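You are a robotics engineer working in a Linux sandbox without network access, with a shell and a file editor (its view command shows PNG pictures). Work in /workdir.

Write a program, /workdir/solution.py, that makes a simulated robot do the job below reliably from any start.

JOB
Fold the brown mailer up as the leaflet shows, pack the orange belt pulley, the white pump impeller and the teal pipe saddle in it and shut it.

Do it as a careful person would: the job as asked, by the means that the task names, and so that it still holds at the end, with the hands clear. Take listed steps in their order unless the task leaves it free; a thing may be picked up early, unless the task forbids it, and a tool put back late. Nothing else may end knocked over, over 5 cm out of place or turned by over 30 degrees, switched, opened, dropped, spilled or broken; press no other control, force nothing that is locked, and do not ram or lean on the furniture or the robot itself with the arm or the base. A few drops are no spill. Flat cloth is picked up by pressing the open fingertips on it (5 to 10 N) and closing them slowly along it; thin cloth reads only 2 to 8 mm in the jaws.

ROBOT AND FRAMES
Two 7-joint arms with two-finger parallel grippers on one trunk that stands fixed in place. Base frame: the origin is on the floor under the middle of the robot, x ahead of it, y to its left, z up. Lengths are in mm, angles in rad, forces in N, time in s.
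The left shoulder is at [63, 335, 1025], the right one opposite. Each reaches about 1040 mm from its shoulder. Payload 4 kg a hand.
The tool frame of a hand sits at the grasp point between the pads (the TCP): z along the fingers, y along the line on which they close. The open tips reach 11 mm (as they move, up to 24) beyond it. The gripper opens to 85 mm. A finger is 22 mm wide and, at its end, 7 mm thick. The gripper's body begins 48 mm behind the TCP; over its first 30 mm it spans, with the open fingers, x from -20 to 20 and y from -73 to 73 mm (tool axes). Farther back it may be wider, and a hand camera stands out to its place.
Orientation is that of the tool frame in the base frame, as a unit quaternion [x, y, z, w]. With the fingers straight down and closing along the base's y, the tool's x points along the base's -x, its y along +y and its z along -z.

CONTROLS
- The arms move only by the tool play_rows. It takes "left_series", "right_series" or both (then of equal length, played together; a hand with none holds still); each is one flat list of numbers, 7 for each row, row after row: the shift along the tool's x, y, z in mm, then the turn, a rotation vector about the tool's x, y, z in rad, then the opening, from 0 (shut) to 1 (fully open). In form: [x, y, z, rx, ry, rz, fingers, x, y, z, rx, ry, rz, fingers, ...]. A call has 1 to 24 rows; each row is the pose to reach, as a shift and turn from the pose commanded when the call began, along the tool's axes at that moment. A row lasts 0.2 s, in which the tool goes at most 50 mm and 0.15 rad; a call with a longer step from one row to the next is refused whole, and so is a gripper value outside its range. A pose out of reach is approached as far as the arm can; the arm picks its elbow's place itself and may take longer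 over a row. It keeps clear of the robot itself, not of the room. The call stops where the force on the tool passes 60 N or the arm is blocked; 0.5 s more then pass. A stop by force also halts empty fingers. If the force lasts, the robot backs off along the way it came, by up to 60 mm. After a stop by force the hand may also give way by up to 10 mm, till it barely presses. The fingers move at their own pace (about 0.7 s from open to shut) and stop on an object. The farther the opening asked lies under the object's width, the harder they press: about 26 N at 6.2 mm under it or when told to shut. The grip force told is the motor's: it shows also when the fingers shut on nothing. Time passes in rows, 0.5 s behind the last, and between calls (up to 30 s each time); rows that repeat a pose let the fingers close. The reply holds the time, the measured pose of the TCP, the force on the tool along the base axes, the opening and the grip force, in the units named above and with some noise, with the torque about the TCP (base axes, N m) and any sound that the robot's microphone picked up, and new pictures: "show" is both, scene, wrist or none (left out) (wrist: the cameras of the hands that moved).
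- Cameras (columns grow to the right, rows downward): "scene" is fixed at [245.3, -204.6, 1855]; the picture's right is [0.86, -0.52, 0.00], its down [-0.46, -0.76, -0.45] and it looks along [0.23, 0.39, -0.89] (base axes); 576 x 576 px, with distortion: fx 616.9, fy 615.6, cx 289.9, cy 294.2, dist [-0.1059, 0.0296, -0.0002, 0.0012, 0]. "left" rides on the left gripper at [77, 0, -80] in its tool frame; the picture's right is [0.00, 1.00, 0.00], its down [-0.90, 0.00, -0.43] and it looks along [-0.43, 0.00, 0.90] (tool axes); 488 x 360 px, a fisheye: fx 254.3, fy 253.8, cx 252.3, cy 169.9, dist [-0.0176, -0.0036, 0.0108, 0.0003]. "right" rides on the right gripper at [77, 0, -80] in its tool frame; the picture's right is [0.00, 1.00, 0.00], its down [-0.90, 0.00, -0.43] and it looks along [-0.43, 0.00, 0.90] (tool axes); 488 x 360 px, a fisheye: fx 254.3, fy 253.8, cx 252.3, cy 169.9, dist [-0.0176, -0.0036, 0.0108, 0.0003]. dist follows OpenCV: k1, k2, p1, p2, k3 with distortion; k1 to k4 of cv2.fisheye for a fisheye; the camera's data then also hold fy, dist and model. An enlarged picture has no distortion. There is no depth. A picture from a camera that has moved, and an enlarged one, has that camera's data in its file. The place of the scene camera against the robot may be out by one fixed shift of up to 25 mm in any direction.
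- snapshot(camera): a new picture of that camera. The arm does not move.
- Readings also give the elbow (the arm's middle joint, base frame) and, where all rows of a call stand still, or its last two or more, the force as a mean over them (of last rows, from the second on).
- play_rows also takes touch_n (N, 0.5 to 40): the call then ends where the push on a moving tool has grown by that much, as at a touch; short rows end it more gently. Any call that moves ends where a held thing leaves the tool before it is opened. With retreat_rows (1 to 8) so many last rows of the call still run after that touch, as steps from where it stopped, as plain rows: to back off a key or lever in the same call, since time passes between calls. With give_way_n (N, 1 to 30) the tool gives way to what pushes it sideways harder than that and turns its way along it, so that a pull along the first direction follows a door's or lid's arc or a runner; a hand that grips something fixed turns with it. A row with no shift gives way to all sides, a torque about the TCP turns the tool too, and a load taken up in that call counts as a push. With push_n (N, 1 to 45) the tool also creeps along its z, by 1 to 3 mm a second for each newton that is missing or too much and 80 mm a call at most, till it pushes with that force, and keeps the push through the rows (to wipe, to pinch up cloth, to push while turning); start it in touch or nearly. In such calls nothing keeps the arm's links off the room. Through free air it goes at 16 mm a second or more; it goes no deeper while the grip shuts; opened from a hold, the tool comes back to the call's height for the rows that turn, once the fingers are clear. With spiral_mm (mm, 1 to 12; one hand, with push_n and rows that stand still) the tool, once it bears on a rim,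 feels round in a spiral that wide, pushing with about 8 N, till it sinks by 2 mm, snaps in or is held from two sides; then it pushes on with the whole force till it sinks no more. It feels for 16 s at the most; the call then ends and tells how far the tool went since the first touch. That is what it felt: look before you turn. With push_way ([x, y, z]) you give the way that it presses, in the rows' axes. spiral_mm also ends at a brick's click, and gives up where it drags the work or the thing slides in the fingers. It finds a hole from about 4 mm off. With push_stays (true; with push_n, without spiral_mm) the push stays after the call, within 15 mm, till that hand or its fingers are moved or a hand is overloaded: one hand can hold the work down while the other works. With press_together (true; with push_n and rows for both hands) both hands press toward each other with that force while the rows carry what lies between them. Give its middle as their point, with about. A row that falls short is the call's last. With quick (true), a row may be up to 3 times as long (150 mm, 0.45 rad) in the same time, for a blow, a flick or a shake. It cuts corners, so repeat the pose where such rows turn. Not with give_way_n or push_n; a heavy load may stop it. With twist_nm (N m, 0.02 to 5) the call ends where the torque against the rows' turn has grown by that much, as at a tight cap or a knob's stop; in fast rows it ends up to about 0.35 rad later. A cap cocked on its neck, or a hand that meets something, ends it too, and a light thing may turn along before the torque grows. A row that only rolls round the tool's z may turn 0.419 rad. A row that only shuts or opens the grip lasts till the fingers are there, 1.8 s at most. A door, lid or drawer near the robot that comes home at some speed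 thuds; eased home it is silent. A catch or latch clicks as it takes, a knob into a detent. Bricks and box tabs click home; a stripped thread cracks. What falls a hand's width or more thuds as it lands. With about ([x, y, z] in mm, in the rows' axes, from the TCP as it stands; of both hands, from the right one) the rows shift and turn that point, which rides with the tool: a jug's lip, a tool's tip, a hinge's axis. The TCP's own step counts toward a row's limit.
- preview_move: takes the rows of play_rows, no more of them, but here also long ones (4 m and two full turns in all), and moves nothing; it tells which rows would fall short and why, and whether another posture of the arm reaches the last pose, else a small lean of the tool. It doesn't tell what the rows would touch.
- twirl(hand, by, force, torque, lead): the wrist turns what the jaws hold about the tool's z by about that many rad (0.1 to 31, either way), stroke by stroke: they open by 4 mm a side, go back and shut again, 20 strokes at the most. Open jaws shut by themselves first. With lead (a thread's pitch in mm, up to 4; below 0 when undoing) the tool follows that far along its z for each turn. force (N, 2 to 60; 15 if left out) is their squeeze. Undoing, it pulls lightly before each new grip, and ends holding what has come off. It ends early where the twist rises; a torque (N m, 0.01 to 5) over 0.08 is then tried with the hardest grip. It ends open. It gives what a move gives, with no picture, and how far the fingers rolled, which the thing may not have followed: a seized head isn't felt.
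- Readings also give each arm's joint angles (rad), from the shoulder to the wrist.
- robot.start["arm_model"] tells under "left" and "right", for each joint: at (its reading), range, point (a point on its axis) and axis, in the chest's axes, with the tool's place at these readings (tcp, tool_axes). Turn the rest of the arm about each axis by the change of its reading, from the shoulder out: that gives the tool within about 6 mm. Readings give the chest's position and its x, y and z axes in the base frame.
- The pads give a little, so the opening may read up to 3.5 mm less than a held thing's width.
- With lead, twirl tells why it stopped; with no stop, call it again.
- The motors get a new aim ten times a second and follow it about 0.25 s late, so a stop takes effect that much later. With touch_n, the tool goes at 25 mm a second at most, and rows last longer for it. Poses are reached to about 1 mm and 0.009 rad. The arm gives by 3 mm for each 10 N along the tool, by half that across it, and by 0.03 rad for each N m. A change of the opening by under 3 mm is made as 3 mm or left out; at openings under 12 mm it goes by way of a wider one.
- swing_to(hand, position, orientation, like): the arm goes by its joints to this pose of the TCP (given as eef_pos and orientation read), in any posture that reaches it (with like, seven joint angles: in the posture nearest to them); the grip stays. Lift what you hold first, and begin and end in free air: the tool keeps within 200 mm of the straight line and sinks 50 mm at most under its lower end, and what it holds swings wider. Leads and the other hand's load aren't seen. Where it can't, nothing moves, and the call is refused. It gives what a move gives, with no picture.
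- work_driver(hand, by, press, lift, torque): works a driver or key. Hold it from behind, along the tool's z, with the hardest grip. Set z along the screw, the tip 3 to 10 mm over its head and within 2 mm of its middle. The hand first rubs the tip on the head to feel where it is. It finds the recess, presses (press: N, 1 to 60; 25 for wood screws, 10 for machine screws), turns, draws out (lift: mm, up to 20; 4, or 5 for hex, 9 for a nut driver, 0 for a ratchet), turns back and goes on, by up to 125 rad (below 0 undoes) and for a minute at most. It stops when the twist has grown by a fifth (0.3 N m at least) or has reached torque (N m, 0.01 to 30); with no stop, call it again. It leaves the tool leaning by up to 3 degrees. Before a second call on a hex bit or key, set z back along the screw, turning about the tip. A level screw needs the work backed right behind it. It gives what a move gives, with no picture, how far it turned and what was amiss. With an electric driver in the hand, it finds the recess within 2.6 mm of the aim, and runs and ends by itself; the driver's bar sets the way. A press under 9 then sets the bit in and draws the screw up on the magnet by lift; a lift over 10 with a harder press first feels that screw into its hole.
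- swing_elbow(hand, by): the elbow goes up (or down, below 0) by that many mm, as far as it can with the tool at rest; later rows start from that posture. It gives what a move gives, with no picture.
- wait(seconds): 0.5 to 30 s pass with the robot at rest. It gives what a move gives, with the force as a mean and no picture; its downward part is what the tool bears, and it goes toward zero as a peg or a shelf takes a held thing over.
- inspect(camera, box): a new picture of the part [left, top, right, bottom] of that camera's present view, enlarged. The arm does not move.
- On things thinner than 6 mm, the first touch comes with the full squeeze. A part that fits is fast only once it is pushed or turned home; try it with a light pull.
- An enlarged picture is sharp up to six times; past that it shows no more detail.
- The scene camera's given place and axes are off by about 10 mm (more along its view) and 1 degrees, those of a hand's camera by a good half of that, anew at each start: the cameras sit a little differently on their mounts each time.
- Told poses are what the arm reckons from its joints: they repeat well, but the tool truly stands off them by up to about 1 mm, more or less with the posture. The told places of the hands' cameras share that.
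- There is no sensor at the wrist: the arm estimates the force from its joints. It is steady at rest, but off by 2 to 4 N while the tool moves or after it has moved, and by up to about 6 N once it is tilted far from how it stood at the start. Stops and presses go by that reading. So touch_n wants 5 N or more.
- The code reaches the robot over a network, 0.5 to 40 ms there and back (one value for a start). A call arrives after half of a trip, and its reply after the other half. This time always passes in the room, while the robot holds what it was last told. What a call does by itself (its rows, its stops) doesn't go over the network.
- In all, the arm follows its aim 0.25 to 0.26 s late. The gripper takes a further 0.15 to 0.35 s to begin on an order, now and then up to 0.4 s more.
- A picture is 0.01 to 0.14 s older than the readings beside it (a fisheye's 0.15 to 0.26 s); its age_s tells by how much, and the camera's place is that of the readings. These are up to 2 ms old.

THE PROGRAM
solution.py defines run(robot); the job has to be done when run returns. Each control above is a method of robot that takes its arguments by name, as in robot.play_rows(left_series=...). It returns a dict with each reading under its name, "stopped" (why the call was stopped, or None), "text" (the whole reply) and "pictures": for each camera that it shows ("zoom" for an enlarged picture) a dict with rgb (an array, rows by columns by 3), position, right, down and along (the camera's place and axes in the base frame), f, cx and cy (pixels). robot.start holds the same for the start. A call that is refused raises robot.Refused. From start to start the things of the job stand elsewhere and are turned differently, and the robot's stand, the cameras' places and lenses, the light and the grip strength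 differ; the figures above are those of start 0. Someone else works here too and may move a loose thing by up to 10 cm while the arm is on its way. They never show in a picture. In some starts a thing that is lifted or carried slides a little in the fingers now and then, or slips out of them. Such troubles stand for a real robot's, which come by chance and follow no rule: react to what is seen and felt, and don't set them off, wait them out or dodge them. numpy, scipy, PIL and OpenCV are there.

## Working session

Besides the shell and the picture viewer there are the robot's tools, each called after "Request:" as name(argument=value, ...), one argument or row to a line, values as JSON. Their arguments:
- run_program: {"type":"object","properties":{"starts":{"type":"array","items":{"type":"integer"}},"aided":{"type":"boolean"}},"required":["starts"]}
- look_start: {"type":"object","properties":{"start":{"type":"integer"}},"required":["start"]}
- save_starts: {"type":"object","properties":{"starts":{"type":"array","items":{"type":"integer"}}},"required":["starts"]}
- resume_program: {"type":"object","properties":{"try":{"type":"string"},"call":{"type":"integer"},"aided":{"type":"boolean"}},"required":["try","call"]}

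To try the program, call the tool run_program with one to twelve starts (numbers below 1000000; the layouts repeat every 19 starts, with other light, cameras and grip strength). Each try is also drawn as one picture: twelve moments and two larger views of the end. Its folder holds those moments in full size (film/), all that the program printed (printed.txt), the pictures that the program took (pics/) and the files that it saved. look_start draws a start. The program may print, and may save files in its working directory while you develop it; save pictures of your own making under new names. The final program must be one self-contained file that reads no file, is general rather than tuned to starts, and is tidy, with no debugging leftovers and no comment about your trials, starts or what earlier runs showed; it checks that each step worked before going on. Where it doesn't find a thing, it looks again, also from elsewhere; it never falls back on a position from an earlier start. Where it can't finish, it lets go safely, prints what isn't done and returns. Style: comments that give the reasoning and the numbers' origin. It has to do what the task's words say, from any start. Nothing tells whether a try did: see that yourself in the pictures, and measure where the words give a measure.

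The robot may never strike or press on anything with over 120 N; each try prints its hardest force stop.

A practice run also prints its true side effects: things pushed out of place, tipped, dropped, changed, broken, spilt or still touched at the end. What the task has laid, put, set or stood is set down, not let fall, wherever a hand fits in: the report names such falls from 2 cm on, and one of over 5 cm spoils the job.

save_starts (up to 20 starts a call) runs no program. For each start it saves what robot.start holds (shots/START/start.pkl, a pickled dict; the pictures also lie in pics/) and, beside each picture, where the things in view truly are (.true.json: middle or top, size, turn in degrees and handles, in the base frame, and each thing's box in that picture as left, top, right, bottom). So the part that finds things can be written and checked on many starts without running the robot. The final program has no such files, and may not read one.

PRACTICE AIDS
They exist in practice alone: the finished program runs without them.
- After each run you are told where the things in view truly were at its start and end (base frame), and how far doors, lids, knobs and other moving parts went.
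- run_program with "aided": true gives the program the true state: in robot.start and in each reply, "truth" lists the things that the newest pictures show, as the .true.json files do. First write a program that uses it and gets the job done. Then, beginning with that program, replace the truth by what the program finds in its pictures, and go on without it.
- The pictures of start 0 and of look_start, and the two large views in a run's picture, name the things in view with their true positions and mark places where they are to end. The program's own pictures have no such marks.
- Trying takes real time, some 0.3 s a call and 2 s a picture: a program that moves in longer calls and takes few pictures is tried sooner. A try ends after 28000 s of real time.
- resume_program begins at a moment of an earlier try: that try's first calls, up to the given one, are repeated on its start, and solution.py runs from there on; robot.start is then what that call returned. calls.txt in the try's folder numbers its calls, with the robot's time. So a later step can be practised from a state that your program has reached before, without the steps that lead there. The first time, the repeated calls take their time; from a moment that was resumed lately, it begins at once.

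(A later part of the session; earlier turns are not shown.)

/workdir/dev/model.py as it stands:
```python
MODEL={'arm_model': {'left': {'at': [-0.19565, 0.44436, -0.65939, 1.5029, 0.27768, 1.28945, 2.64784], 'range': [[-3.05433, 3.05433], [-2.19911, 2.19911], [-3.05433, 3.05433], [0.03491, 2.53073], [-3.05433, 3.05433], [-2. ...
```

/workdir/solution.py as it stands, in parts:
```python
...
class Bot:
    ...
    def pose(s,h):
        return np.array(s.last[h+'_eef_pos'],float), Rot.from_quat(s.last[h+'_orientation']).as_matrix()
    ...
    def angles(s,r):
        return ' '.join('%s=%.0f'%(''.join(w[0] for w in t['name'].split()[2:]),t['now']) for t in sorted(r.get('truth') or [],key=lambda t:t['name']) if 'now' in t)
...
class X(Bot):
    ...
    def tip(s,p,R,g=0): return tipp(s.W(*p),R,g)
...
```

View /workdir/pics/v.png

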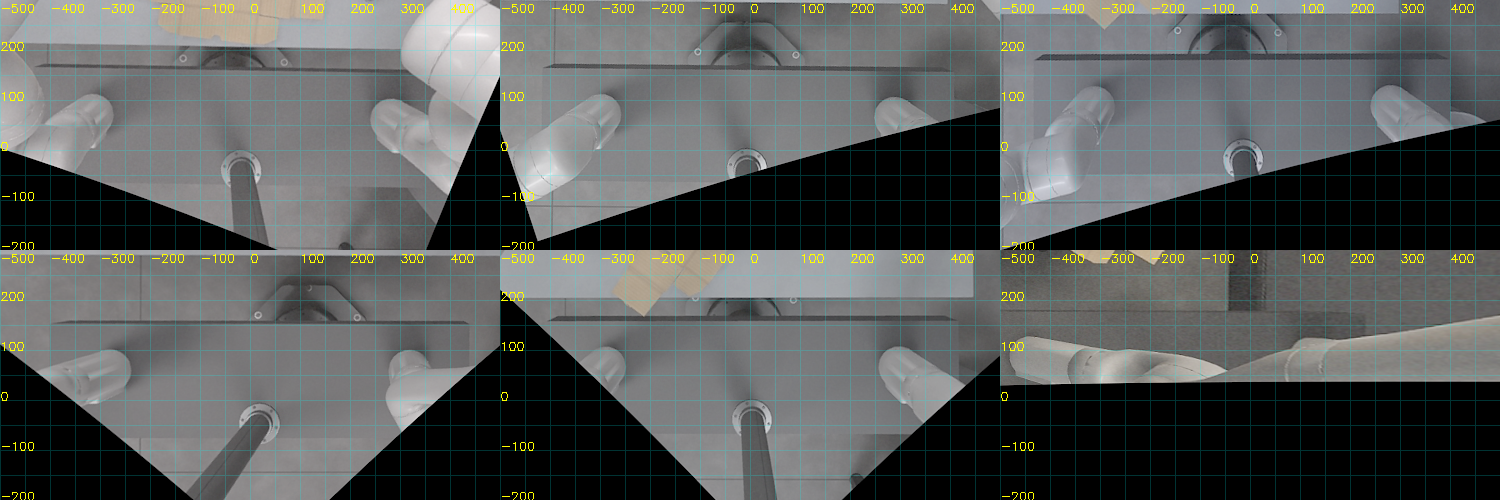

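```bash
cd /workdir
mkdir -p src; cat > src/a_base.py <<'EOF'
import cv2
import numpy as np
from scipy.spatial.transform import Rotation

DEG = np.pi / 180
SIDE = {"right": 1, "left": -1}          # sign of u (below) on each hand's side
OTHER = {"right": "left", "left": "right"}
UP = np.array([0.0, 0.0, 1.0])


class Trouble(Exception):
    """A step has not worked."""


def unit(v):
    v = np.asarray(v, float)
    return v / np.linalg.norm(v)


def turn(v):
    """Rotation matrix of a rotation vector."""
    return cv2.Rodrigues(np.asarray(v, float))[0]


def turn_of(R):
    return Rotation.from_matrix(R).as_rotvec()


def heading(deg):
    return np.array([np.cos(deg * DEG), np.sin(deg * DEG), 0.0])


def span(a, b, step):
    """Evenly spaced values from a to b, both included, at most step apart."""
    return np.linspace(a, b, max(2, int(np.ceil(abs(b - a) / step)) + 1))
EOF
cat > src/b_mailer.py <<'EOF'


# ---------------------------------------------------------------- the mailer
# Its own axes: u along the long side, v toward the lid, z up from the table,
# with the origin under the middle of the floor panel. All sizes were measured
# on the flat blank.

CARD = 3.0
FLOOR_U, FLOOR_V = 88.3, 51.5            # creases round the floor
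WALL = 68.0                              # crease to crease, all four walls
EAR_U, WING_U = 85.0, 77.0               # creases of the ears and the lid's wings
TOP_U, INNER_U = FLOOR_U + WALL, FLOOR_U + WALL + 7.0
LID_V, TUCK_V = FLOOR_V + WALL, 219.0


def both_sides(half):
    return half + [(-u, v) for u, v in half[::-1]]


def cut_panels():
    """name: (parent, point on the crease, its axis, outline on the flat blank)."""
    panels = {
        "floor": (None, None, None, both_sides([(FLOOR_U, -FLOOR_V), (FLOOR_U, FLOOR_V)])),
        "front": ("floor", (0, -FLOOR_V), (-1, 0), both_sides(
            [(4, -110), (9, -114), (11, -120), (86.5, -120), (86.5, -FLOOR_V)])),
        "back": ("floor", (0, FLOOR_V), (1, 0), both_sides([(86.5, FLOOR_V), (86.5, LID_V)])),
        "lid": ("back", (0, LID_V), (1, 0), both_sides([(78.5, LID_V), (78.5, TUCK_V)])),
        "tuck": ("lid", (0, TUCK_V), (1, 0), both_sides(
            [(73.5, TUCK_V), (73.5, 259), (70.5, 270), (62.5, 278), (51.5, 281)])),
    }
    ear = [(EAR_U, 53.5), (131, 53.5), (135, 57), (135, 100), (110, 115.5), (EAR_U, 116.5)]
    flaps = [
        ("front ear", "front", EAR_U, [(u, -v) for u, v in ear[::-1]]),
        ("back ear", "back", EAR_U, ear),
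        ("wing", "lid", WING_U, [(WING_U, 121), (86, 121.5), (100, 125.5), (113, 134),
                                 (126, 147), (138.5, 163.5), (138.5, 191), (WING_U, 213)]),
        ("outer", "floor", FLOOR_U, [(FLOOR_U, -52.5), (TOP_U, -52.5), (TOP_U, 52.5), (FLOOR_U, 52.5)]),
        ("top", "outer", TOP_U, [(TOP_U, -48), (INNER_U, -48), (INNER_U, 48), (TOP_U, 48)]),
        ("inner", "top", INNER_U, [(INNER_U, -48), (231, -45), (231, 45), (INNER_U, 48)]),
    ]
    for hand, s in SIDE.items():
        for name, parent, at, outline in flaps:
            if parent in ("outer", "top"):
                parent = f"{hand} {parent}"
            panels[f"{hand} {name}"] = (parent, (s * at, 0), (0, -s),
                                        [(s * u, v) for u, v in outline[::s]])
    return panels


PANELS = cut_panels()
CREASES = [name for name in PANELS if name != "floor"]


class Mailer:
    """Where the mailer lies, and the angle of each crease (degrees from flat)."""

    def __init__(self, origin, yaw, angles=None):
        self.origin = np.array(origin, float)
        self.yaw = float(yaw)
        self.angles = dict.fromkeys(CREASES, 0.0)
        self.angles.update(angles or {})
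        self.axes = turn(UP * yaw * DEG)

    def bent(self, angles):
        return Mailer(self.origin, self.yaw, {**self.angles, **angles})

    def at(self, u, v, z):
        return self.origin + self.axes @ np.array([u, v, z], float)

    def frame(self, name):
        """Turn and shift that take flat (u, v, height over the card's middle) to the base frame."""
        parent, point, axis, _ = PANELS[name]
        if parent is None:
            return self.axes, self.at(0, 0, CARD / 2)
        R, t = self.frame(parent)
        fold = turn(np.array([*axis, 0.0]) * self.angles[name] * DEG)
        point = np.array([*point, 0.0])
        return R @ fold, t + R @ (point - fold @ point)

    def on(self, name, u, v, height=0.0):
        R, t = self.frame(name)
        return t + R @ np.array([u, v, height], float)

    def outline(self, name, height=0.0):
        R, t = self.frame(name)
        return np.array([(u, v, height) for u, v in PANELS[name][3]]) @ R.T + t
EOF
cat > src/c_arms.py <<'EOF'


# ------------------------------------------------------------------ the arms

FINGER_X, FINGER_Y = 11.0, 6.6           # half width and thickness of a fingertip
OPEN = 85.0
FINGERS_DOWN = np.diag([1.0, -1.0, -1.0])


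def finger_reach(gap):
    """How far the tips stand beyond the TCP: they swing on 57.5 mm links, from 11 (open) to 24."""
    return np.sqrt(57.5 ** 2 - (gap / 2 - 5.5) ** 2) - 33.2


def attitude(lean, toward, camera):
    """Tool axes of a hand that leans from upright by lean toward a heading; camera is the
    heading of its camera before it leans (degrees)."""
    return turn(heading(toward + 90) * lean * DEG) @ turn(UP * camera * DEG) @ FINGERS_DOWN


class Pose:
    """A hand's pose: the point between its fingertips' ends, its axes and the jaws' gap."""

    def __init__(self, tip, axes, gap=0.0):
        self.tip, self.axes, self.gap = np.array(tip, float), axes, float(gap)

    @property
    def tcp(self):
        return self.tip - self.axes[:, 2] * finger_reach(self.gap)

    def moved(self, shift):
        return Pose(self.tip + shift, self.axes, self.gap)

    def back(self, distance):
        return self.moved(-distance * self.axes[:, 2])

    def jaws(self, gap):
        return Pose(self.tip, self.axes, gap)

    def raised(self, z):
        return self.moved(UP * max(0.0, z - self.tip[2]))


class Chain:
    """Kinematics of one arm, from the model that the robot gives."""

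    def __init__(self, start, hand):
        model = start["arm_model"][hand]
        chest, at = np.array(start["chest axes"]).T, np.array(start["chest position"])
        self.zero, self.limits = np.array(model["at"]), np.array(model["range"])
        self.points = np.array(model["point"]) @ chest.T + at
        self.axes = np.array([unit(chest @ a) for a in model["axis"]])
        self.tcp = chest @ model["tcp"] + at
        self.tool = Rotation.from_matrix(chest @ np.array(model["tool_axes"]).T).as_matrix()

    def forward(self, q):
        R, t, points, axes = np.eye(3), np.zeros(3), [], []
        for point, axis, angle in zip(self.points, self.axes, q - self.zero):
            points.append(R @ point + t)
            axes.append(R @ axis)
            R = R @ turn(axis * angle)
            t = points[-1] - R @ point
        return R @ self.tcp + t, R @ self.tool, np.array(points), np.array(axes)

    def solve(self, pose, q):
        """Joint angles for a pose, by damped Newton steps from q; None if there are none."""
        for _ in range(60):
            tcp, R, points, axes = self.forward(q)
            error = np.r_[(pose.tcp - tcp) / 300, turn_of(pose.axes @ R.T)]
            if np.abs(error).max() < 1e-3:
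                return q
            J = np.vstack([np.cross(axes, tcp - points).T / 300, axes.T])
            step = J.T @ np.linalg.solve(J @ J.T + 1e-3 * np.eye(6), error)
            q = q + step * min(1.0, 0.4 / np.abs(step).max())
        return None


class Hands:
    """Moves both hands through poses given in the base frame."""

    def __init__(self, robot):
        self.robot = robot
        self.now = robot.start
        self.aim = {}
        for hand in SIDE:
            self.take_reading(hand, self.now[f"{hand}_grip_width"])

    def call(self, control, **arguments):
        reply = getattr(self.robot, control)(**arguments)
        if "left_eef_pos" in reply:
            self.now = reply
        return reply

    def measured(self, hand, gap=None):
        axes = Rotation.from_quat(self.now[f"{hand}_orientation"]).as_matrix()
        gap = min(OPEN, self.now[f"{hand}_grip_width"]) if gap is None else gap
        return Pose(self.now[f"{hand}_eef_pos"] + axes[:, 2] * finger_reach(gap), axes, gap)

    def take_reading(self, hand, gap):
        self.aim[hand] = self.measured(hand, min(gap, OPEN))

    def rows_through(self, ways, step):
        """Poses 0.2 s apart along the ways, which the hands follow in step with each other."""
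        rows = {hand: [] for hand in ways}
        last = {hand: self.aim[hand] for hand in ways}
        for i in range(max(map(len, ways.values()))):
            goal = {hand: way[min(i, len(way) - 1)] for hand, way in ways.items()}
            twist = {hand: turn_of(last[hand].axes.T @ goal[hand].axes) for hand in ways}
            n = int(np.ceil(max(max(np.linalg.norm(goal[h].tip - last[h].tip) / step,
                                    np.linalg.norm(twist[h]) / 0.13,
                                    abs(goal[h].gap - last[h].gap) / 20, 0.5) for h in ways)))
            for hand in ways:
                a, b = last[hand], goal[hand]
                rows[hand] += [Pose(a.tip + (b.tip - a.tip) * k, a.axes @ turn(twist[hand] * k),
                                    a.gap + (b.gap - a.gap) * k) for k in np.arange(1, n + 1) / n]
            last = goal
        return rows

    def go(self, ways, step=30.0, **options):
        """Follow ways ({hand: [poses]}) at step mm a row. True if a touch ended the move."""
        rows = self.rows_through(ways, step)
        for first in range(0, max(map(len, rows.values())), 24):
            series = {}
            for hand, poses in rows.items():
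                base = self.aim[hand]
                series[f"{hand}_series"] = [
                    float(x) for p in poses[first:first + 24]
                    for x in (*base.axes.T @ (p.tcp - base.tcp), *turn_of(base.axes.T @ p.axes),
                              p.gap / OPEN)]
            reply = self.call("play_rows", **series, **options)
            for hand, poses in rows.items():
                self.aim[hand] = poses[first:first + 24][-1]
            if reply["stopped"] or "out of reach" in reply["text"]:
                for hand in rows:
                    self.take_reading(hand, self.aim[hand].gap)
                if "touch_n" in options and "as much as was asked" in (reply["stopped"] or ""):
                    return True
                raise Trouble(reply["stopped"] or [x for x in reply["text"].split("\n") if "out of reach" in x][0])
        return False

    def move(self, hand, *poses, **options):
        return self.go({hand: list(poses)}, **options)

    def wait(self, seconds):
        self.call("wait", seconds=seconds)

    @staticmethod
    def lean_and_camera(hand, axes):
        """Undo attitude(). The last joint's stop lies where the camera faces the arm's own
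        outer side and the robot, so the camera's heading is counted from there."""
        tilt = np.cross(UP, -axes[:, 2])
        lean = tilt * np.arctan2(np.linalg.norm(tilt), -axes[2, 2]) / max(np.linalg.norm(tilt), 1e-9)
        x = turn(-lean) @ axes[:, 0]
        camera = np.arctan2(x[1], x[0]) / DEG
        return lean, SIDE[hand] * ((SIDE[hand] * camera + 135) % 360 - 135)

    def flight(self, hand, start, goal):
        """Poses on the straight line from start to goal that turn the wrist the way round it can."""
        (lean0, camera0), (lean1, camera1) = (self.lean_and_camera(hand, p.axes) for p in (start, goal))
        rows = max(np.linalg.norm(goal.tip - start.tip) / 40,
                   (np.linalg.norm(lean1 - lean0) + abs(camera1 - camera0) * DEG) / 0.13, 1)
        return [Pose(start.tip + (goal.tip - start.tip) * k,
                     turn(lean0 + (lean1 - lean0) * k) @ attitude(0, 0, camera0 + (camera1 - camera0) * k),
                     start.gap + (goal.gap - start.gap) * k)
                for k in np.linspace(0, 1, int(np.ceil(rows)) + 1)]

    def over(self, hand, goal, height):
        """Up to a height, across, and down to the goal."""
        return self.flight(hand, self.aim[hand].raised(height), goal.raised(height)) + [goal]

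    def fly(self, goals, height):
        self.go({hand: self.over(hand, goal, height) for hand, goal in goals.items()}, step=42.0)

    def swing(self, hand, pose):
        """Go to a pose by the joints, into the posture with the elbow up and a little outward."""
        chain = Chain(self.robot.start, hand)
        like = chain.solve(pose, np.array([-0.2, 0.5, -0.6, 1.5, 0.3, 1.3, 1.5]))
        self.call("swing_to", hand=hand, position=pose.tcp.tolist(),
                  orientation=Rotation.from_matrix(pose.axes).as_quat().tolist(), like=like.tolist())
        self.take_reading(hand, self.aim[hand].gap)
        self.move(hand, pose)
EOF
cat > dev/geo.py <<'EOF'

# ---- dev: collision model
def hand_spheres(P):
    w=P.gap; t=finger_reach(w); S=[]
    def seg(a,b,r,n):
        for k in np.linspace(0,1,n): S.append((*(np.array(a,float)*(1-k)+np.array(b,float)*k),r))
    a=np.arctan2(37,44)-np.arcsin((w/2-5.5)/57.5)
    dy,dz=30.6+31.5*np.cos(a)+4.1*np.sin(a),-83.5+31.5*np.sin(a)-4.1*np.cos(a)
    for s in (1,-1):
        for x in (-7.7,0,7.7): seg((x,s*(w/2+3.3),t-3.3),(x,s*(w/2+3.3),t-37),3.3,8)
        for x in (-7,7):
            seg((x,s*(w/2+7.5),t-44.5),(x,s*(w/2+25.5),t-51),6.5,4)
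            seg((x,s*(w/2+25.5),t-51),(x,s*dy,dz),7,7)
        for x in (-13.5,13.5): seg((x,s*(w/2+7.5),t-44.5),(x,s*13.2,-77.5),6,8)
        seg((0,s*dy,dz),(0,s*30,-84),10,4)
        seg((0,s*15,-63),(0,s*24,-85),16,3)
    seg((0,0,-108),(0,0,-140),38,3); seg((0,0,-170),(0,0,-310),44,6)
    seg((83,0,-92),(83,0,-92),21,1); seg((65,0,-105),(40,0,-115),12,3)
    seg((55,-28,-165),(55,28,-165),23,4); seg((-45,0,-125),(-45,0,-125),20,1)
    S=np.array(S); return S[:,:3]@P.axes.T+P.tcp,S[:,3],S[:,2]>t-38
def hh_dist(A,B):
    a,ra,_=hand_spheres(A); b,rb,_=hand_spheres(B)
    return (np.linalg.norm(a[:,None]-b[None],axis=2)-ra[:,None]-rb[None]).min()
def hm_dist(P,m,skip=(),table=True):
    """least clearance of hand to panels; pads are ignored for panels in skip"""
    c,r,pad=hand_spheres(P); out={}
    for n in PANELS:
        R,t=m.frame(n); l=(c-t)@R; poly=np.array(PANELS[n][3],np.float32)
        d2=np.array([max(0,-cv2.pointPolygonTest(poly,(float(x),float(y)),True)) for x,y in l[:,:2]])
        d=np.hypot(d2,np.maximum(0,np.abs(l[:,2])-1.5))-r
        if n in skip: d=d[~pad]
        out[n]=d.min()
    out['table']=(c[:,2]-r-m.origin[2])[~pad].min()
    return out
def worst(d,n=2): return ' '.join('%s %.0f'%(k,v) for k,v in sorted(d.items(),key=lambda x:x[1])[:n])
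def draw(m,poses,size=420,az=-60,el=25,scale=1.0,centre=(0,20,90)):
    view=m.axes@np.array([np.cos(el*DEG)*np.cos(az*DEG),np.cos(el*DEG)*np.sin(az*DEG),np.sin(el*DEG)])
    ex=unit(np.cross(UP,view)); ey=np.cross(view,ex); c0=m.at(*centre)
    pr=lambda P:np.stack([(P-c0)@ex*scale+size/2,size/2-(P-c0)@ey*scale],-1)
    im=np.full((size,size,3),235,np.uint8); zb=np.full((size,size),-1e9); yy,xx=np.mgrid[:size,:size]
    X=(xx-size/2)/scale; Y=(size/2-yy)/scale
    for n in PANELS:
        o=m.outline(n); nn=m.frame(n)[0][:,2]; k=np.zeros((size,size),np.uint8); q=pr(o).round().astype(np.int32)
        cv2.fillPoly(k,[q],1); cv2.polylines(k,[q],True,2)
        den=nn@view; den=den if abs(den)>0.02 else 0.02
        z=np.clip(((o[0]-c0)@nn-X*(ex@nn)-Y*(ey@nn))/den,((o-c0)@view).min(),((o-c0)@view).max()); ok=(k>0)&(z>zb); zb[ok]=z[ok]
        im[ok]=np.array([110,160,210])*(0.6+0.4*abs(nn@unit([0.3,-0.4,0.8]))); im[ok&(k==2)]=(20,40,80)
    for P,col in zip(poses,((200,120,60),(60,160,60))):
        c,r,pad=hand_spheres(P)
        for ci,ri in zip(c,r):
            d=ri*ri-(X-(ci-c0)@ex)**2-(Y-(ci-c0)@ey)**2; z=np.sqrt(np.maximum(d,0)); ok=(d>0)&(z+(ci-c0)@view>zb)
            zb[ok]=(z+(ci-c0)@view)[ok]; im[ok]=np.array(col)*(0.5+0.5*z[ok]/ri)[:,None]
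    return im
EOF
cat > dev/aid.py <<'EOF'

# ---- dev: truth and logging
import pickle
np.set_printoptions(precision=1, suppress=True, linewidth=200)
LOG=open('log.txt','w')
def log(*a): print(*a,file=LOG,flush=True)
def short_name(n):
    n=n.replace('brown mailer ','')
    return {'front wall':'front','back wall':'back','tuck flap':'tuck'}.get(n,n.replace('lid wing','wing').replace('outer wall','outer').replace('wall top','top').replace('inner wall','inner'))
class Spy:
    def __init__(s,robot,n0=0):
        s.r=robot; s.Refused=robot.Refused; s.start=dict(robot.start); s.T={}; s.seen=set(); s.n=n0; s.last=robot.start; s.minhh=1e9; s.minq=9; s.minel=1e9
        if 'arm_model' not in s.start: s.start.update(MODEL)
        s.note(s.start)
    def note(s,r):
        if r.get('truth'): s.seen=set()
        for t in r.get('truth') or []: s.T[short_name(t['name'])]=t; s.seen.add(short_name(t['name']))
        if 'left_eef_pos' in r:
            s.last=r; P=[]
            for h in SIDE:
                ax=Rotation.from_quat(r[h+'_orientation']).as_matrix(); g=min(85,r[h+'_grip_width'])
                P.append(Pose(r[h+'_eef_pos']+ax[:,2]*finger_reach(g),ax,g))
                q=np.array(r[h+'_joint angles']); lim=np.array(MODEL['arm_model'][h]['range'])
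                s.minq=min(s.minq,(q-lim[:,0]).min(),(lim[:,1]-q).min()); s.minel=min(s.minel,r[h+'_elbow'][2])
            s.P=P; s.minhh=min(s.minhh,hh_dist(*P))
            ex=[x for x in r['text'].split('\n') if not x.startswith(('clock','left_','right_','chest','left joints','right joints')) and 'as much as was asked' not in x]
            if ex: log('   #%d'%s.n,' '.join(ex)[:230])
        return r
    def __getattr__(s,name):
        def f(**k):
            s.n+=1
            return s.note(getattr(s.r,name)(**k))
        return f
    def mailer(s):
        T=s.T; m=T['brown mailer']; A={n:T[n]['now'] for n in CREASES if n in T}
        return Mailer([m['centre'][0],m['centre'][1],740.],m['yaw'],A)
    def st(s,tag,ref=None):
        m=s.mailer(); t=s.T['brown mailer']; ref=ref or m
        ab=lambda n:''.join(w[0] for w in n.split()) if ' ' in n else n
        a=' '.join('%s%s%.0f'%(ab(n),'=' if n in s.seen else '~',v) for n,v in m.angles.items() if abs(v)>1.5)
        hs=' '.join('%s%s f%s g%.0f'%(h[0].upper(),(m.axes.T@(P.tip-m.origin)).round(0).astype(int).tolist(),(m.axes.T@s.last[h+'_force']).round(0).astype(int).tolist(),s.last[h+'_grip_width']) for h,P in zip(SIDE,s.P)).replace(', ',',')
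        log('#%d'%s.n,tag,'|',a,'|',[int(x) for x in t['centre']],int(t['yaw']),t['tilt'],'|',hs,'| hh%.0f q%.2f el%.0f'%(s.minhh,s.minq,s.minel))
        s.minhh=1e9; s.minq=9; s.minel=1e9
EOF
cat > mk.sh <<'EOF'
#!/bin/bash
cat src/[a-y]_*.py dev/model.py dev/geo.py dev/aid.py "$@" > solution.py; python3 -m py_compile solution.py
EOF
cat > dev/load.py <<'EOF'
import glob
for f in sorted(glob.glob('src/[a-y]_*.py'))+['dev/model.py','dev/geo.py']: exec(compile(open(f).read(),f,'exec'))
import pickle,json,time,sys
np.set_printoptions(precision=1, suppress=True, linewidth=200)
EOF
cat > dev/t4.py <<'EOF'
exec(open('dev/load.py').read())
exec(open('dev/cam.py').read())
pics=pickle.load(open('runs/003_start15/pics.pkl','rb'))
m=Mailer([479,160,740],-87)
for h in SIDE:
    c=Chain(MODEL,h); s=SIDE[h]
    P=Pose([420,-s*250,1000],attitude(0,0,s*90),0)
    q=c.solve(P,np.array([-0.2, 0.5, -0.6, 1.5, 0.3, 1.3, 1.5])); print(q.round(2).tolist(),c.forward(q)[2][3])
m=m.bent({'front':84,'back':84,'right front ear':87,'right back ear':87,'right outer':90,'right top':45,'right inner':45})
P=Pose(m.at(40,0,72),attitude(0,0,180),60)
print(worst(hm_dist(P,m),4))
cv2.imwrite('pics/v.png',np.hstack([draw(m,[P]),draw(m,[P],az=-90,el=0.1)]))
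EOF
python3 dev/t4.py
```

```text
[-0.27, 0.22, -0.59, 1.72, 0.13, 1.24, 1.22] [ 143.7 -359.7 1436.1]
[-0.27, 0.22, -0.59, 1.72, 0.13, 1.24, 1.22] [ 143.7  359.6 1436.2]
right inner -3 right top 6 tuck 7 right outer 11
```

View /workdir/pics/v.png

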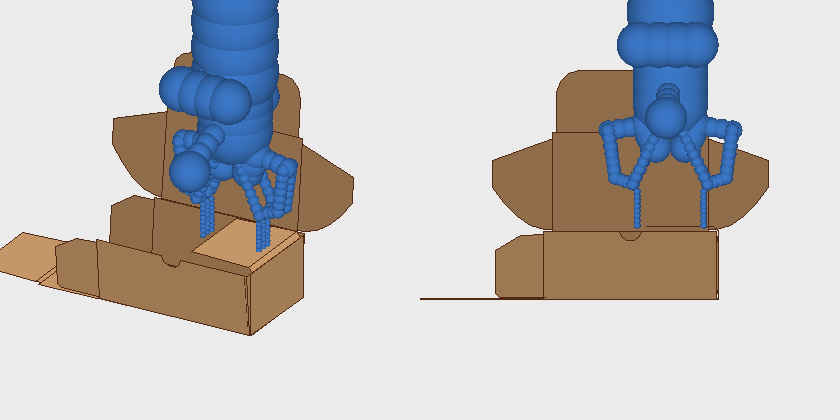

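```bash
cd /workdir && ls -la . src dev runs
```

```text
.:
total 64
drwxr-xr-x  8 agent agent  4096 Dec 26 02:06 .
drwxr-xr-x 22 root  root   4096 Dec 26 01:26 ..
-rw-r--r--  1 agent agent   872 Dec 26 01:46 cat.py
drwxr-xr-x  2 agent agent  4096 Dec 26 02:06 dev
-rwxr-xr-x  1 agent agent    77 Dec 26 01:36 lg.sh
-rwxr-xr-x  1 agent agent   120 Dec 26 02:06 mk.sh
drwxr-xr-x  2 agent agent  4096 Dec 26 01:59 pics
drwxr-xr-x 14 agent agent  4096 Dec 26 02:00 runs
drwxr-xr-x 21 agent agent  4096 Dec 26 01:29 shots
-rw-r--r--  1 agent agent 10881 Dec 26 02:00 solution.py
drwxr-xr-x  2 agent agent  4096 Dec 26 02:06 src
drwxr-xr-x  3 agent agent  4096 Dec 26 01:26 start0
-rw-r--r--  1 agent agent  1152 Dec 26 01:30 truth_tab.py

dev:
total 72
drwxr-xr-x 2 agent agent 4096 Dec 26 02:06 .
drwxr-xr-x 8 agent agent 4096 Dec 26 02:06 ..
-rw-r--r-- 1 agent agent 2640 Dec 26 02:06 aid.py
-rw-r--r-- 1 agent agent 1560 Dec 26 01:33 cam.py
-rw-r--r-- 1 agent agent 1317 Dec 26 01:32 e1.py
-rw-r--r-- 1 agent agent 1060 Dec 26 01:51 e2.py
-rw-r--r-- 1 agent agent 1375 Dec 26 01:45 e3.py
-rw-r--r-- 1 agent agent 1031 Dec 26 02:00 e4.py
-rw-r--r-- 1 agent agent 3110 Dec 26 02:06 geo.py
-rw-r--r-- 1 agent agent 2565 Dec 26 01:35 kin.py
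-rw-r--r-- 1 agent agent 3758 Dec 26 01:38 lib0.py
-rw-r--r-- 1 agent agent  218 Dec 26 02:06 load.py
-rw-r--r-- 1 agent agent 1668 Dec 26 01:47 model.py
-rw-r--r-- 1 agent agent  805 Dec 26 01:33 t1.py
-rw-r--r-- 1 agent agent  925 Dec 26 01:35 t2.py
-rw-r--r-- 1 agent agent  489 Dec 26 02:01 t3.py
-rw-r--r-- 1 agent agent  632 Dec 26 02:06 t4.py
-rw-r--r-- 1 agent agent 1859 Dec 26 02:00 x0.py

runs:
total 56
drwxr-xr-x 14 agent agent 4096 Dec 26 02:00 .
drwxr-xr-x  8 agent agent 4096 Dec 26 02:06 ..
drwxr-xr-x  4 agent agent 4096 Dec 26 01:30 002_start4
drwxr-xr-x  4 agent agent 4096 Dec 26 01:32 003_start15
drwxr-xr-x  4 agent agent 4096 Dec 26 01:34 004_start15
drwxr-xr-x  4 agent agent 4096 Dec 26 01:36 005_start15
drwxr-xr-x  4 agent agent 4096 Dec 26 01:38 006_start15
drwxr-xr-x  4 agent agent 4096 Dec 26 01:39 007_start15
drwxr-xr-x  4 agent agent 4096 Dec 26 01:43 008_start15
drwxr-xr-x  4 agent agent 4096 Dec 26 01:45 009_start15
drwxr-xr-x  4 agent agent 4096 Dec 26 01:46 010_start0
drwxr-xr-x  4 agent agent 4096 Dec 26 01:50 011_start15
drwxr-xr-x  4 agent agent 4096 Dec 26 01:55 012_start15
drwxr-xr-x  4 agent agent 4096 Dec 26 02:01 013_start17

src:
total 28
drwxr-xr-x 2 agent agent 4096 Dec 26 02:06 .
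drwxr-xr-x 8 agent agent 4096 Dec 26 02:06 ..
-rw-r--r-- 1 agent agent  827 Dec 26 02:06 a_base.py
-rw-r--r-- 1 agent agent 3754 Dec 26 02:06 b_mailer.py
-rw-r--r-- 1 agent agent 8280 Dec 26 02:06 c_arms.py
```

```bash
cd /workdir && cat src/a_base.py src/b_mailer.py src/c_arms.py
```

```text
import cv2
import numpy as np
from scipy.spatial.transform import Rotation

DEG = np.pi / 180
SIDE = {"right": 1, "left": -1}          # sign of u (below) on each hand's side
OTHER = {"right": "left", "left": "right"}
UP = np.array([0.0, 0.0, 1.0])


class Trouble(Exception):
    """A step has not worked."""


def unit(v):
    v = np.asarray(v, float)
    return v / np.linalg.norm(v)


def turn(v):
    """Rotation matrix of a rotation vector."""
    return cv2.Rodrigues(np.asarray(v, float))[0]


def turn_of(R):
    return Rotation.from_matrix(R).as_rotvec()


def heading(deg):
    return np.array([np.cos(deg * DEG), np.sin(deg * DEG), 0.0])


def span(a, b, step):
    """Evenly spaced values from a to b, both included, at most step apart."""
    return np.linspace(a, b, max(2, int(np.ceil(abs(b - a) / step)) + 1))


# ---------------------------------------------------------------- the mailer
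# Its own axes: u along the long side, v toward the lid, z up from the table,
# with the origin under the middle of the floor panel. All sizes were measured
# on the flat blank.

CARD = 3.0
FLOOR_U, FLOOR_V = 88.3, 51.5            # creases round the floor
WALL = 68.0                              # crease to crease, all four walls
EAR_U, WING_U = 85.0, 77.0               # creases of the ears and the lid's wings
TOP_U, INNER_U = FLOOR_U + WALL, FLOOR_U + WALL + 7.0
LID_V, TUCK_V = FLOOR_V + WALL, 219.0


def both_sides(half):
    return half + [(-u, v) for u, v in half[::-1]]


def cut_panels():
    """name: (parent, point on the crease, its axis, outline on the flat blank)."""
    panels = {
        "floor": (None, None, None, both_sides([(FLOOR_U, -FLOOR_V), (FLOOR_U, FLOOR_V)])),
        "front": ("floor", (0, -FLOOR_V), (-1, 0), both_sides(
            [(4, -110), (9, -114), (11, -120), (86.5, -120), (86.5, -FLOOR_V)])),
        "back": ("floor", (0, FLOOR_V), (1, 0), both_sides([(86.5, FLOOR_V), (86.5, LID_V)])),
        "lid": ("back", (0, LID_V), (1, 0), both_sides([(78.5, LID_V), (78.5, TUCK_V)])),
        "tuck": ("lid", (0, TUCK_V), (1, 0), both_sides(
            [(73.5, TUCK_V), (73.5, 259), (70.5, 270), (62.5, 278), (51.5, 281)])),
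    }
    ear = [(EAR_U, 53.5), (131, 53.5), (135, 57), (135, 100), (110, 115.5), (EAR_U, 116.5)]
    flaps = [
        ("front ear", "front", EAR_U, [(u, -v) for u, v in ear[::-1]]),
        ("back ear", "back", EAR_U, ear),
        ("wing", "lid", WING_U, [(WING_U, 121), (86, 121.5), (100, 125.5), (113, 134),
                                 (126, 147), (138.5, 163.5), (138.5, 191), (WING_U, 213)]),
        ("outer", "floor", FLOOR_U, [(FLOOR_U, -52.5), (TOP_U, -52.5), (TOP_U, 52.5), (FLOOR_U, 52.5)]),
        ("top", "outer", TOP_U, [(TOP_U, -48), (INNER_U, -48), (INNER_U, 48), (TOP_U, 48)]),
        ("inner", "top", INNER_U, [(INNER_U, -48), (231, -45), (231, 45), (INNER_U, 48)]),
    ]
    for hand, s in SIDE.items():
        for name, parent, at, outline in flaps:
            if parent in ("outer", "top"):
                parent = f"{hand} {parent}"
            panels[f"{hand} {name}"] = (parent, (s * at, 0), (0, -s),
                                        [(s * u, v) for u, v in outline[::s]])
    return panels


PANELS = cut_panels()
CREASES = [name for name in PANELS if name != "floor"]


class Mailer:
    """Where the mailer lies, and the angle of each crease (degrees from flat)."""

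    def __init__(self, origin, yaw, angles=None):
        self.origin = np.array(origin, float)
        self.yaw = float(yaw)
        self.angles = dict.fromkeys(CREASES, 0.0)
        self.angles.update(angles or {})
        self.axes = turn(UP * yaw * DEG)

    def bent(self, angles):
        return Mailer(self.origin, self.yaw, {**self.angles, **angles})

    def at(self, u, v, z):
        return self.origin + self.axes @ np.array([u, v, z], float)

    def frame(self, name):
        """Turn and shift that take flat (u, v, height over the card's middle) to the base frame."""
        parent, point, axis, _ = PANELS[name]
        if parent is None:
            return self.axes, self.at(0, 0, CARD / 2)
        R, t = self.frame(parent)
        fold = turn(np.array([*axis, 0.0]) * self.angles[name] * DEG)
        point = np.array([*point, 0.0])
        return R @ fold, t + R @ (point - fold @ point)

    def on(self, name, u, v, height=0.0):
        R, t = self.frame(name)
        return t + R @ np.array([u, v, height], float)

    def outline(self, name, height=0.0):
        R, t = self.frame(name)
        return np.array([(u, v, height) for u, v in PANELS[name][3]]) @ R.T + t


# ------------------------------------------------------------------ the arms

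FINGER_X, FINGER_Y = 11.0, 6.6           # half width and thickness of a fingertip
OPEN = 85.0
FINGERS_DOWN = np.diag([1.0, -1.0, -1.0])


def finger_reach(gap):
    """How far the tips stand beyond the TCP: they swing on 57.5 mm links, from 11 (open) to 24."""
    return np.sqrt(57.5 ** 2 - (gap / 2 - 5.5) ** 2) - 33.2


def attitude(lean, toward, camera):
    """Tool axes of a hand that leans from upright by lean toward a heading; camera is the
    heading of its camera before it leans (degrees)."""
    return turn(heading(toward + 90) * lean * DEG) @ turn(UP * camera * DEG) @ FINGERS_DOWN


class Pose:
    """A hand's pose: the point between its fingertips' ends, its axes and the jaws' gap."""

    def __init__(self, tip, axes, gap=0.0):
        self.tip, self.axes, self.gap = np.array(tip, float), axes, float(gap)

    @property
    def tcp(self):
        return self.tip - self.axes[:, 2] * finger_reach(self.gap)

    def moved(self, shift):
        return Pose(self.tip + shift, self.axes, self.gap)

    def back(self, distance):
        return self.moved(-distance * self.axes[:, 2])

    def jaws(self, gap):
        return Pose(self.tip, self.axes, gap)

    def raised(self, z):
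        return self.moved(UP * max(0.0, z - self.tip[2]))


class Chain:
    """Kinematics of one arm, from the model that the robot gives."""

    def __init__(self, start, hand):
        model = start["arm_model"][hand]
        chest, at = np.array(start["chest axes"]).T, np.array(start["chest position"])
        self.zero, self.limits = np.array(model["at"]), np.array(model["range"])
        self.points = np.array(model["point"]) @ chest.T + at
        self.axes = np.array([unit(chest @ a) for a in model["axis"]])
        self.tcp = chest @ model["tcp"] + at
        self.tool = Rotation.from_matrix(chest @ np.array(model["tool_axes"]).T).as_matrix()

    def forward(self, q):
        R, t, points, axes = np.eye(3), np.zeros(3), [], []
        for point, axis, angle in zip(self.points, self.axes, q - self.zero):
            points.append(R @ point + t)
            axes.append(R @ axis)
            R = R @ turn(axis * angle)
            t = points[-1] - R @ point
        return R @ self.tcp + t, R @ self.tool, np.array(points), np.array(axes)

    def solve(self, pose, q):
        """Joint angles for a pose, by damped Newton steps from q; None if there are none."""
        for _ in range(60):
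            tcp, R, points, axes = self.forward(q)
            error = np.r_[(pose.tcp - tcp) / 300, turn_of(pose.axes @ R.T)]
            if np.abs(error).max() < 1e-3:
                return q
            J = np.vstack([np.cross(axes, tcp - points).T / 300, axes.T])
            step = J.T @ np.linalg.solve(J @ J.T + 1e-3 * np.eye(6), error)
            q = q + step * min(1.0, 0.4 / np.abs(step).max())
        return None


class Hands:
    """Moves both hands through poses given in the base frame."""

    def __init__(self, robot):
        self.robot = robot
        self.now = robot.start
        self.aim = {}
        for hand in SIDE:
            self.take_reading(hand, self.now[f"{hand}_grip_width"])

    def call(self, control, **arguments):
        reply = getattr(self.robot, control)(**arguments)
        if "left_eef_pos" in reply:
            self.now = reply
        return reply

    def measured(self, hand, gap=None):
        axes = Rotation.from_quat(self.now[f"{hand}_orientation"]).as_matrix()
        gap = min(OPEN, self.now[f"{hand}_grip_width"]) if gap is None else gap
        return Pose(self.now[f"{hand}_eef_pos"] + axes[:, 2] * finger_reach(gap), axes, gap)

    def take_reading(self, hand, gap):
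        self.aim[hand] = self.measured(hand, min(gap, OPEN))

    def rows_through(self, ways, step):
        """Poses 0.2 s apart along the ways, which the hands follow in step with each other."""
        rows = {hand: [] for hand in ways}
        last = {hand: self.aim[hand] for hand in ways}
        for i in range(max(map(len, ways.values()))):
            goal = {hand: way[min(i, len(way) - 1)] for hand, way in ways.items()}
            twist = {hand: turn_of(last[hand].axes.T @ goal[hand].axes) for hand in ways}
            n = int(np.ceil(max(max(np.linalg.norm(goal[h].tip - last[h].tip) / step,
                                    np.linalg.norm(twist[h]) / 0.13,
                                    abs(goal[h].gap - last[h].gap) / 20, 0.5) for h in ways)))
            for hand in ways:
                a, b = last[hand], goal[hand]
                rows[hand] += [Pose(a.tip + (b.tip - a.tip) * k, a.axes @ turn(twist[hand] * k),
                                    a.gap + (b.gap - a.gap) * k) for k in np.arange(1, n + 1) / n]
            last = goal
        return rows

    def go(self, ways, step=30.0, **options):
        """Follow ways ({hand: [poses]}) at step mm a row. True if a touch ended the move."""
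        rows = self.rows_through(ways, step)
        for first in range(0, max(map(len, rows.values())), 24):
            series = {}
            for hand, poses in rows.items():
                base = self.aim[hand]
                series[f"{hand}_series"] = [
                    float(x) for p in poses[first:first + 24]
                    for x in (*base.axes.T @ (p.tcp - base.tcp), *turn_of(base.axes.T @ p.axes),
                              p.gap / OPEN)]
            reply = self.call("play_rows", **series, **options)
            for hand, poses in rows.items():
                self.aim[hand] = poses[first:first + 24][-1]
            if reply["stopped"] or "out of reach" in reply["text"]:
                for hand in rows:
                    self.take_reading(hand, self.aim[hand].gap)
                if "touch_n" in options and "as much as was asked" in (reply["stopped"] or ""):
                    return True
                raise Trouble(reply["stopped"] or [x for x in reply["text"].split("\n") if "out of reach" in x][0])
        return False

    def move(self, hand, *poses, **options):
        return self.go({hand: list(poses)}, **options)

    def wait(self, seconds):
        self.call("wait", seconds=seconds)

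    @staticmethod
    def lean_and_camera(hand, axes):
        """Undo attitude(). The last joint's stop lies where the camera faces the arm's own
        outer side and the robot, so the camera's heading is counted from there."""
        tilt = np.cross(UP, -axes[:, 2])
        lean = tilt * np.arctan2(np.linalg.norm(tilt), -axes[2, 2]) / max(np.linalg.norm(tilt), 1e-9)
        x = turn(-lean) @ axes[:, 0]
        camera = np.arctan2(x[1], x[0]) / DEG
        return lean, SIDE[hand] * ((SIDE[hand] * camera + 135) % 360 - 135)

    def flight(self, hand, start, goal):
        """Poses on the straight line from start to goal that turn the wrist the way round it can."""
        (lean0, camera0), (lean1, camera1) = (self.lean_and_camera(hand, p.axes) for p in (start, goal))
        rows = max(np.linalg.norm(goal.tip - start.tip) / 40,
                   (np.linalg.norm(lean1 - lean0) + abs(camera1 - camera0) * DEG) / 0.13, 1)
        return [Pose(start.tip + (goal.tip - start.tip) * k,
                     turn(lean0 + (lean1 - lean0) * k) @ attitude(0, 0, camera0 + (camera1 - camera0) * k),
                     start.gap + (goal.gap - start.gap) * k)
                for k in np.linspace(0, 1, int(np.ceil(rows)) + 1)]

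    def over(self, hand, goal, height):
        """Up to a height, across, and down to the goal."""
        return self.flight(hand, self.aim[hand].raised(height), goal.raised(height)) + [goal]

    def fly(self, goals, height):
        self.go({hand: self.over(hand, goal, height) for hand, goal in goals.items()}, step=42.0)

    def swing(self, hand, pose):
        """Go to a pose by the joints, into the posture with the elbow up and a little outward."""
        chain = Chain(self.robot.start, hand)
        like = chain.solve(pose, np.array([-0.2, 0.5, -0.6, 1.5, 0.3, 1.3, 1.5]))
        self.call("swing_to", hand=hand, position=pose.tcp.tolist(),
                  orientation=Rotation.from_matrix(pose.axes).as_quat().tolist(), like=like.tolist())
        self.take_reading(hand, self.aim[hand].gap)
        self.move(hand, pose)
```

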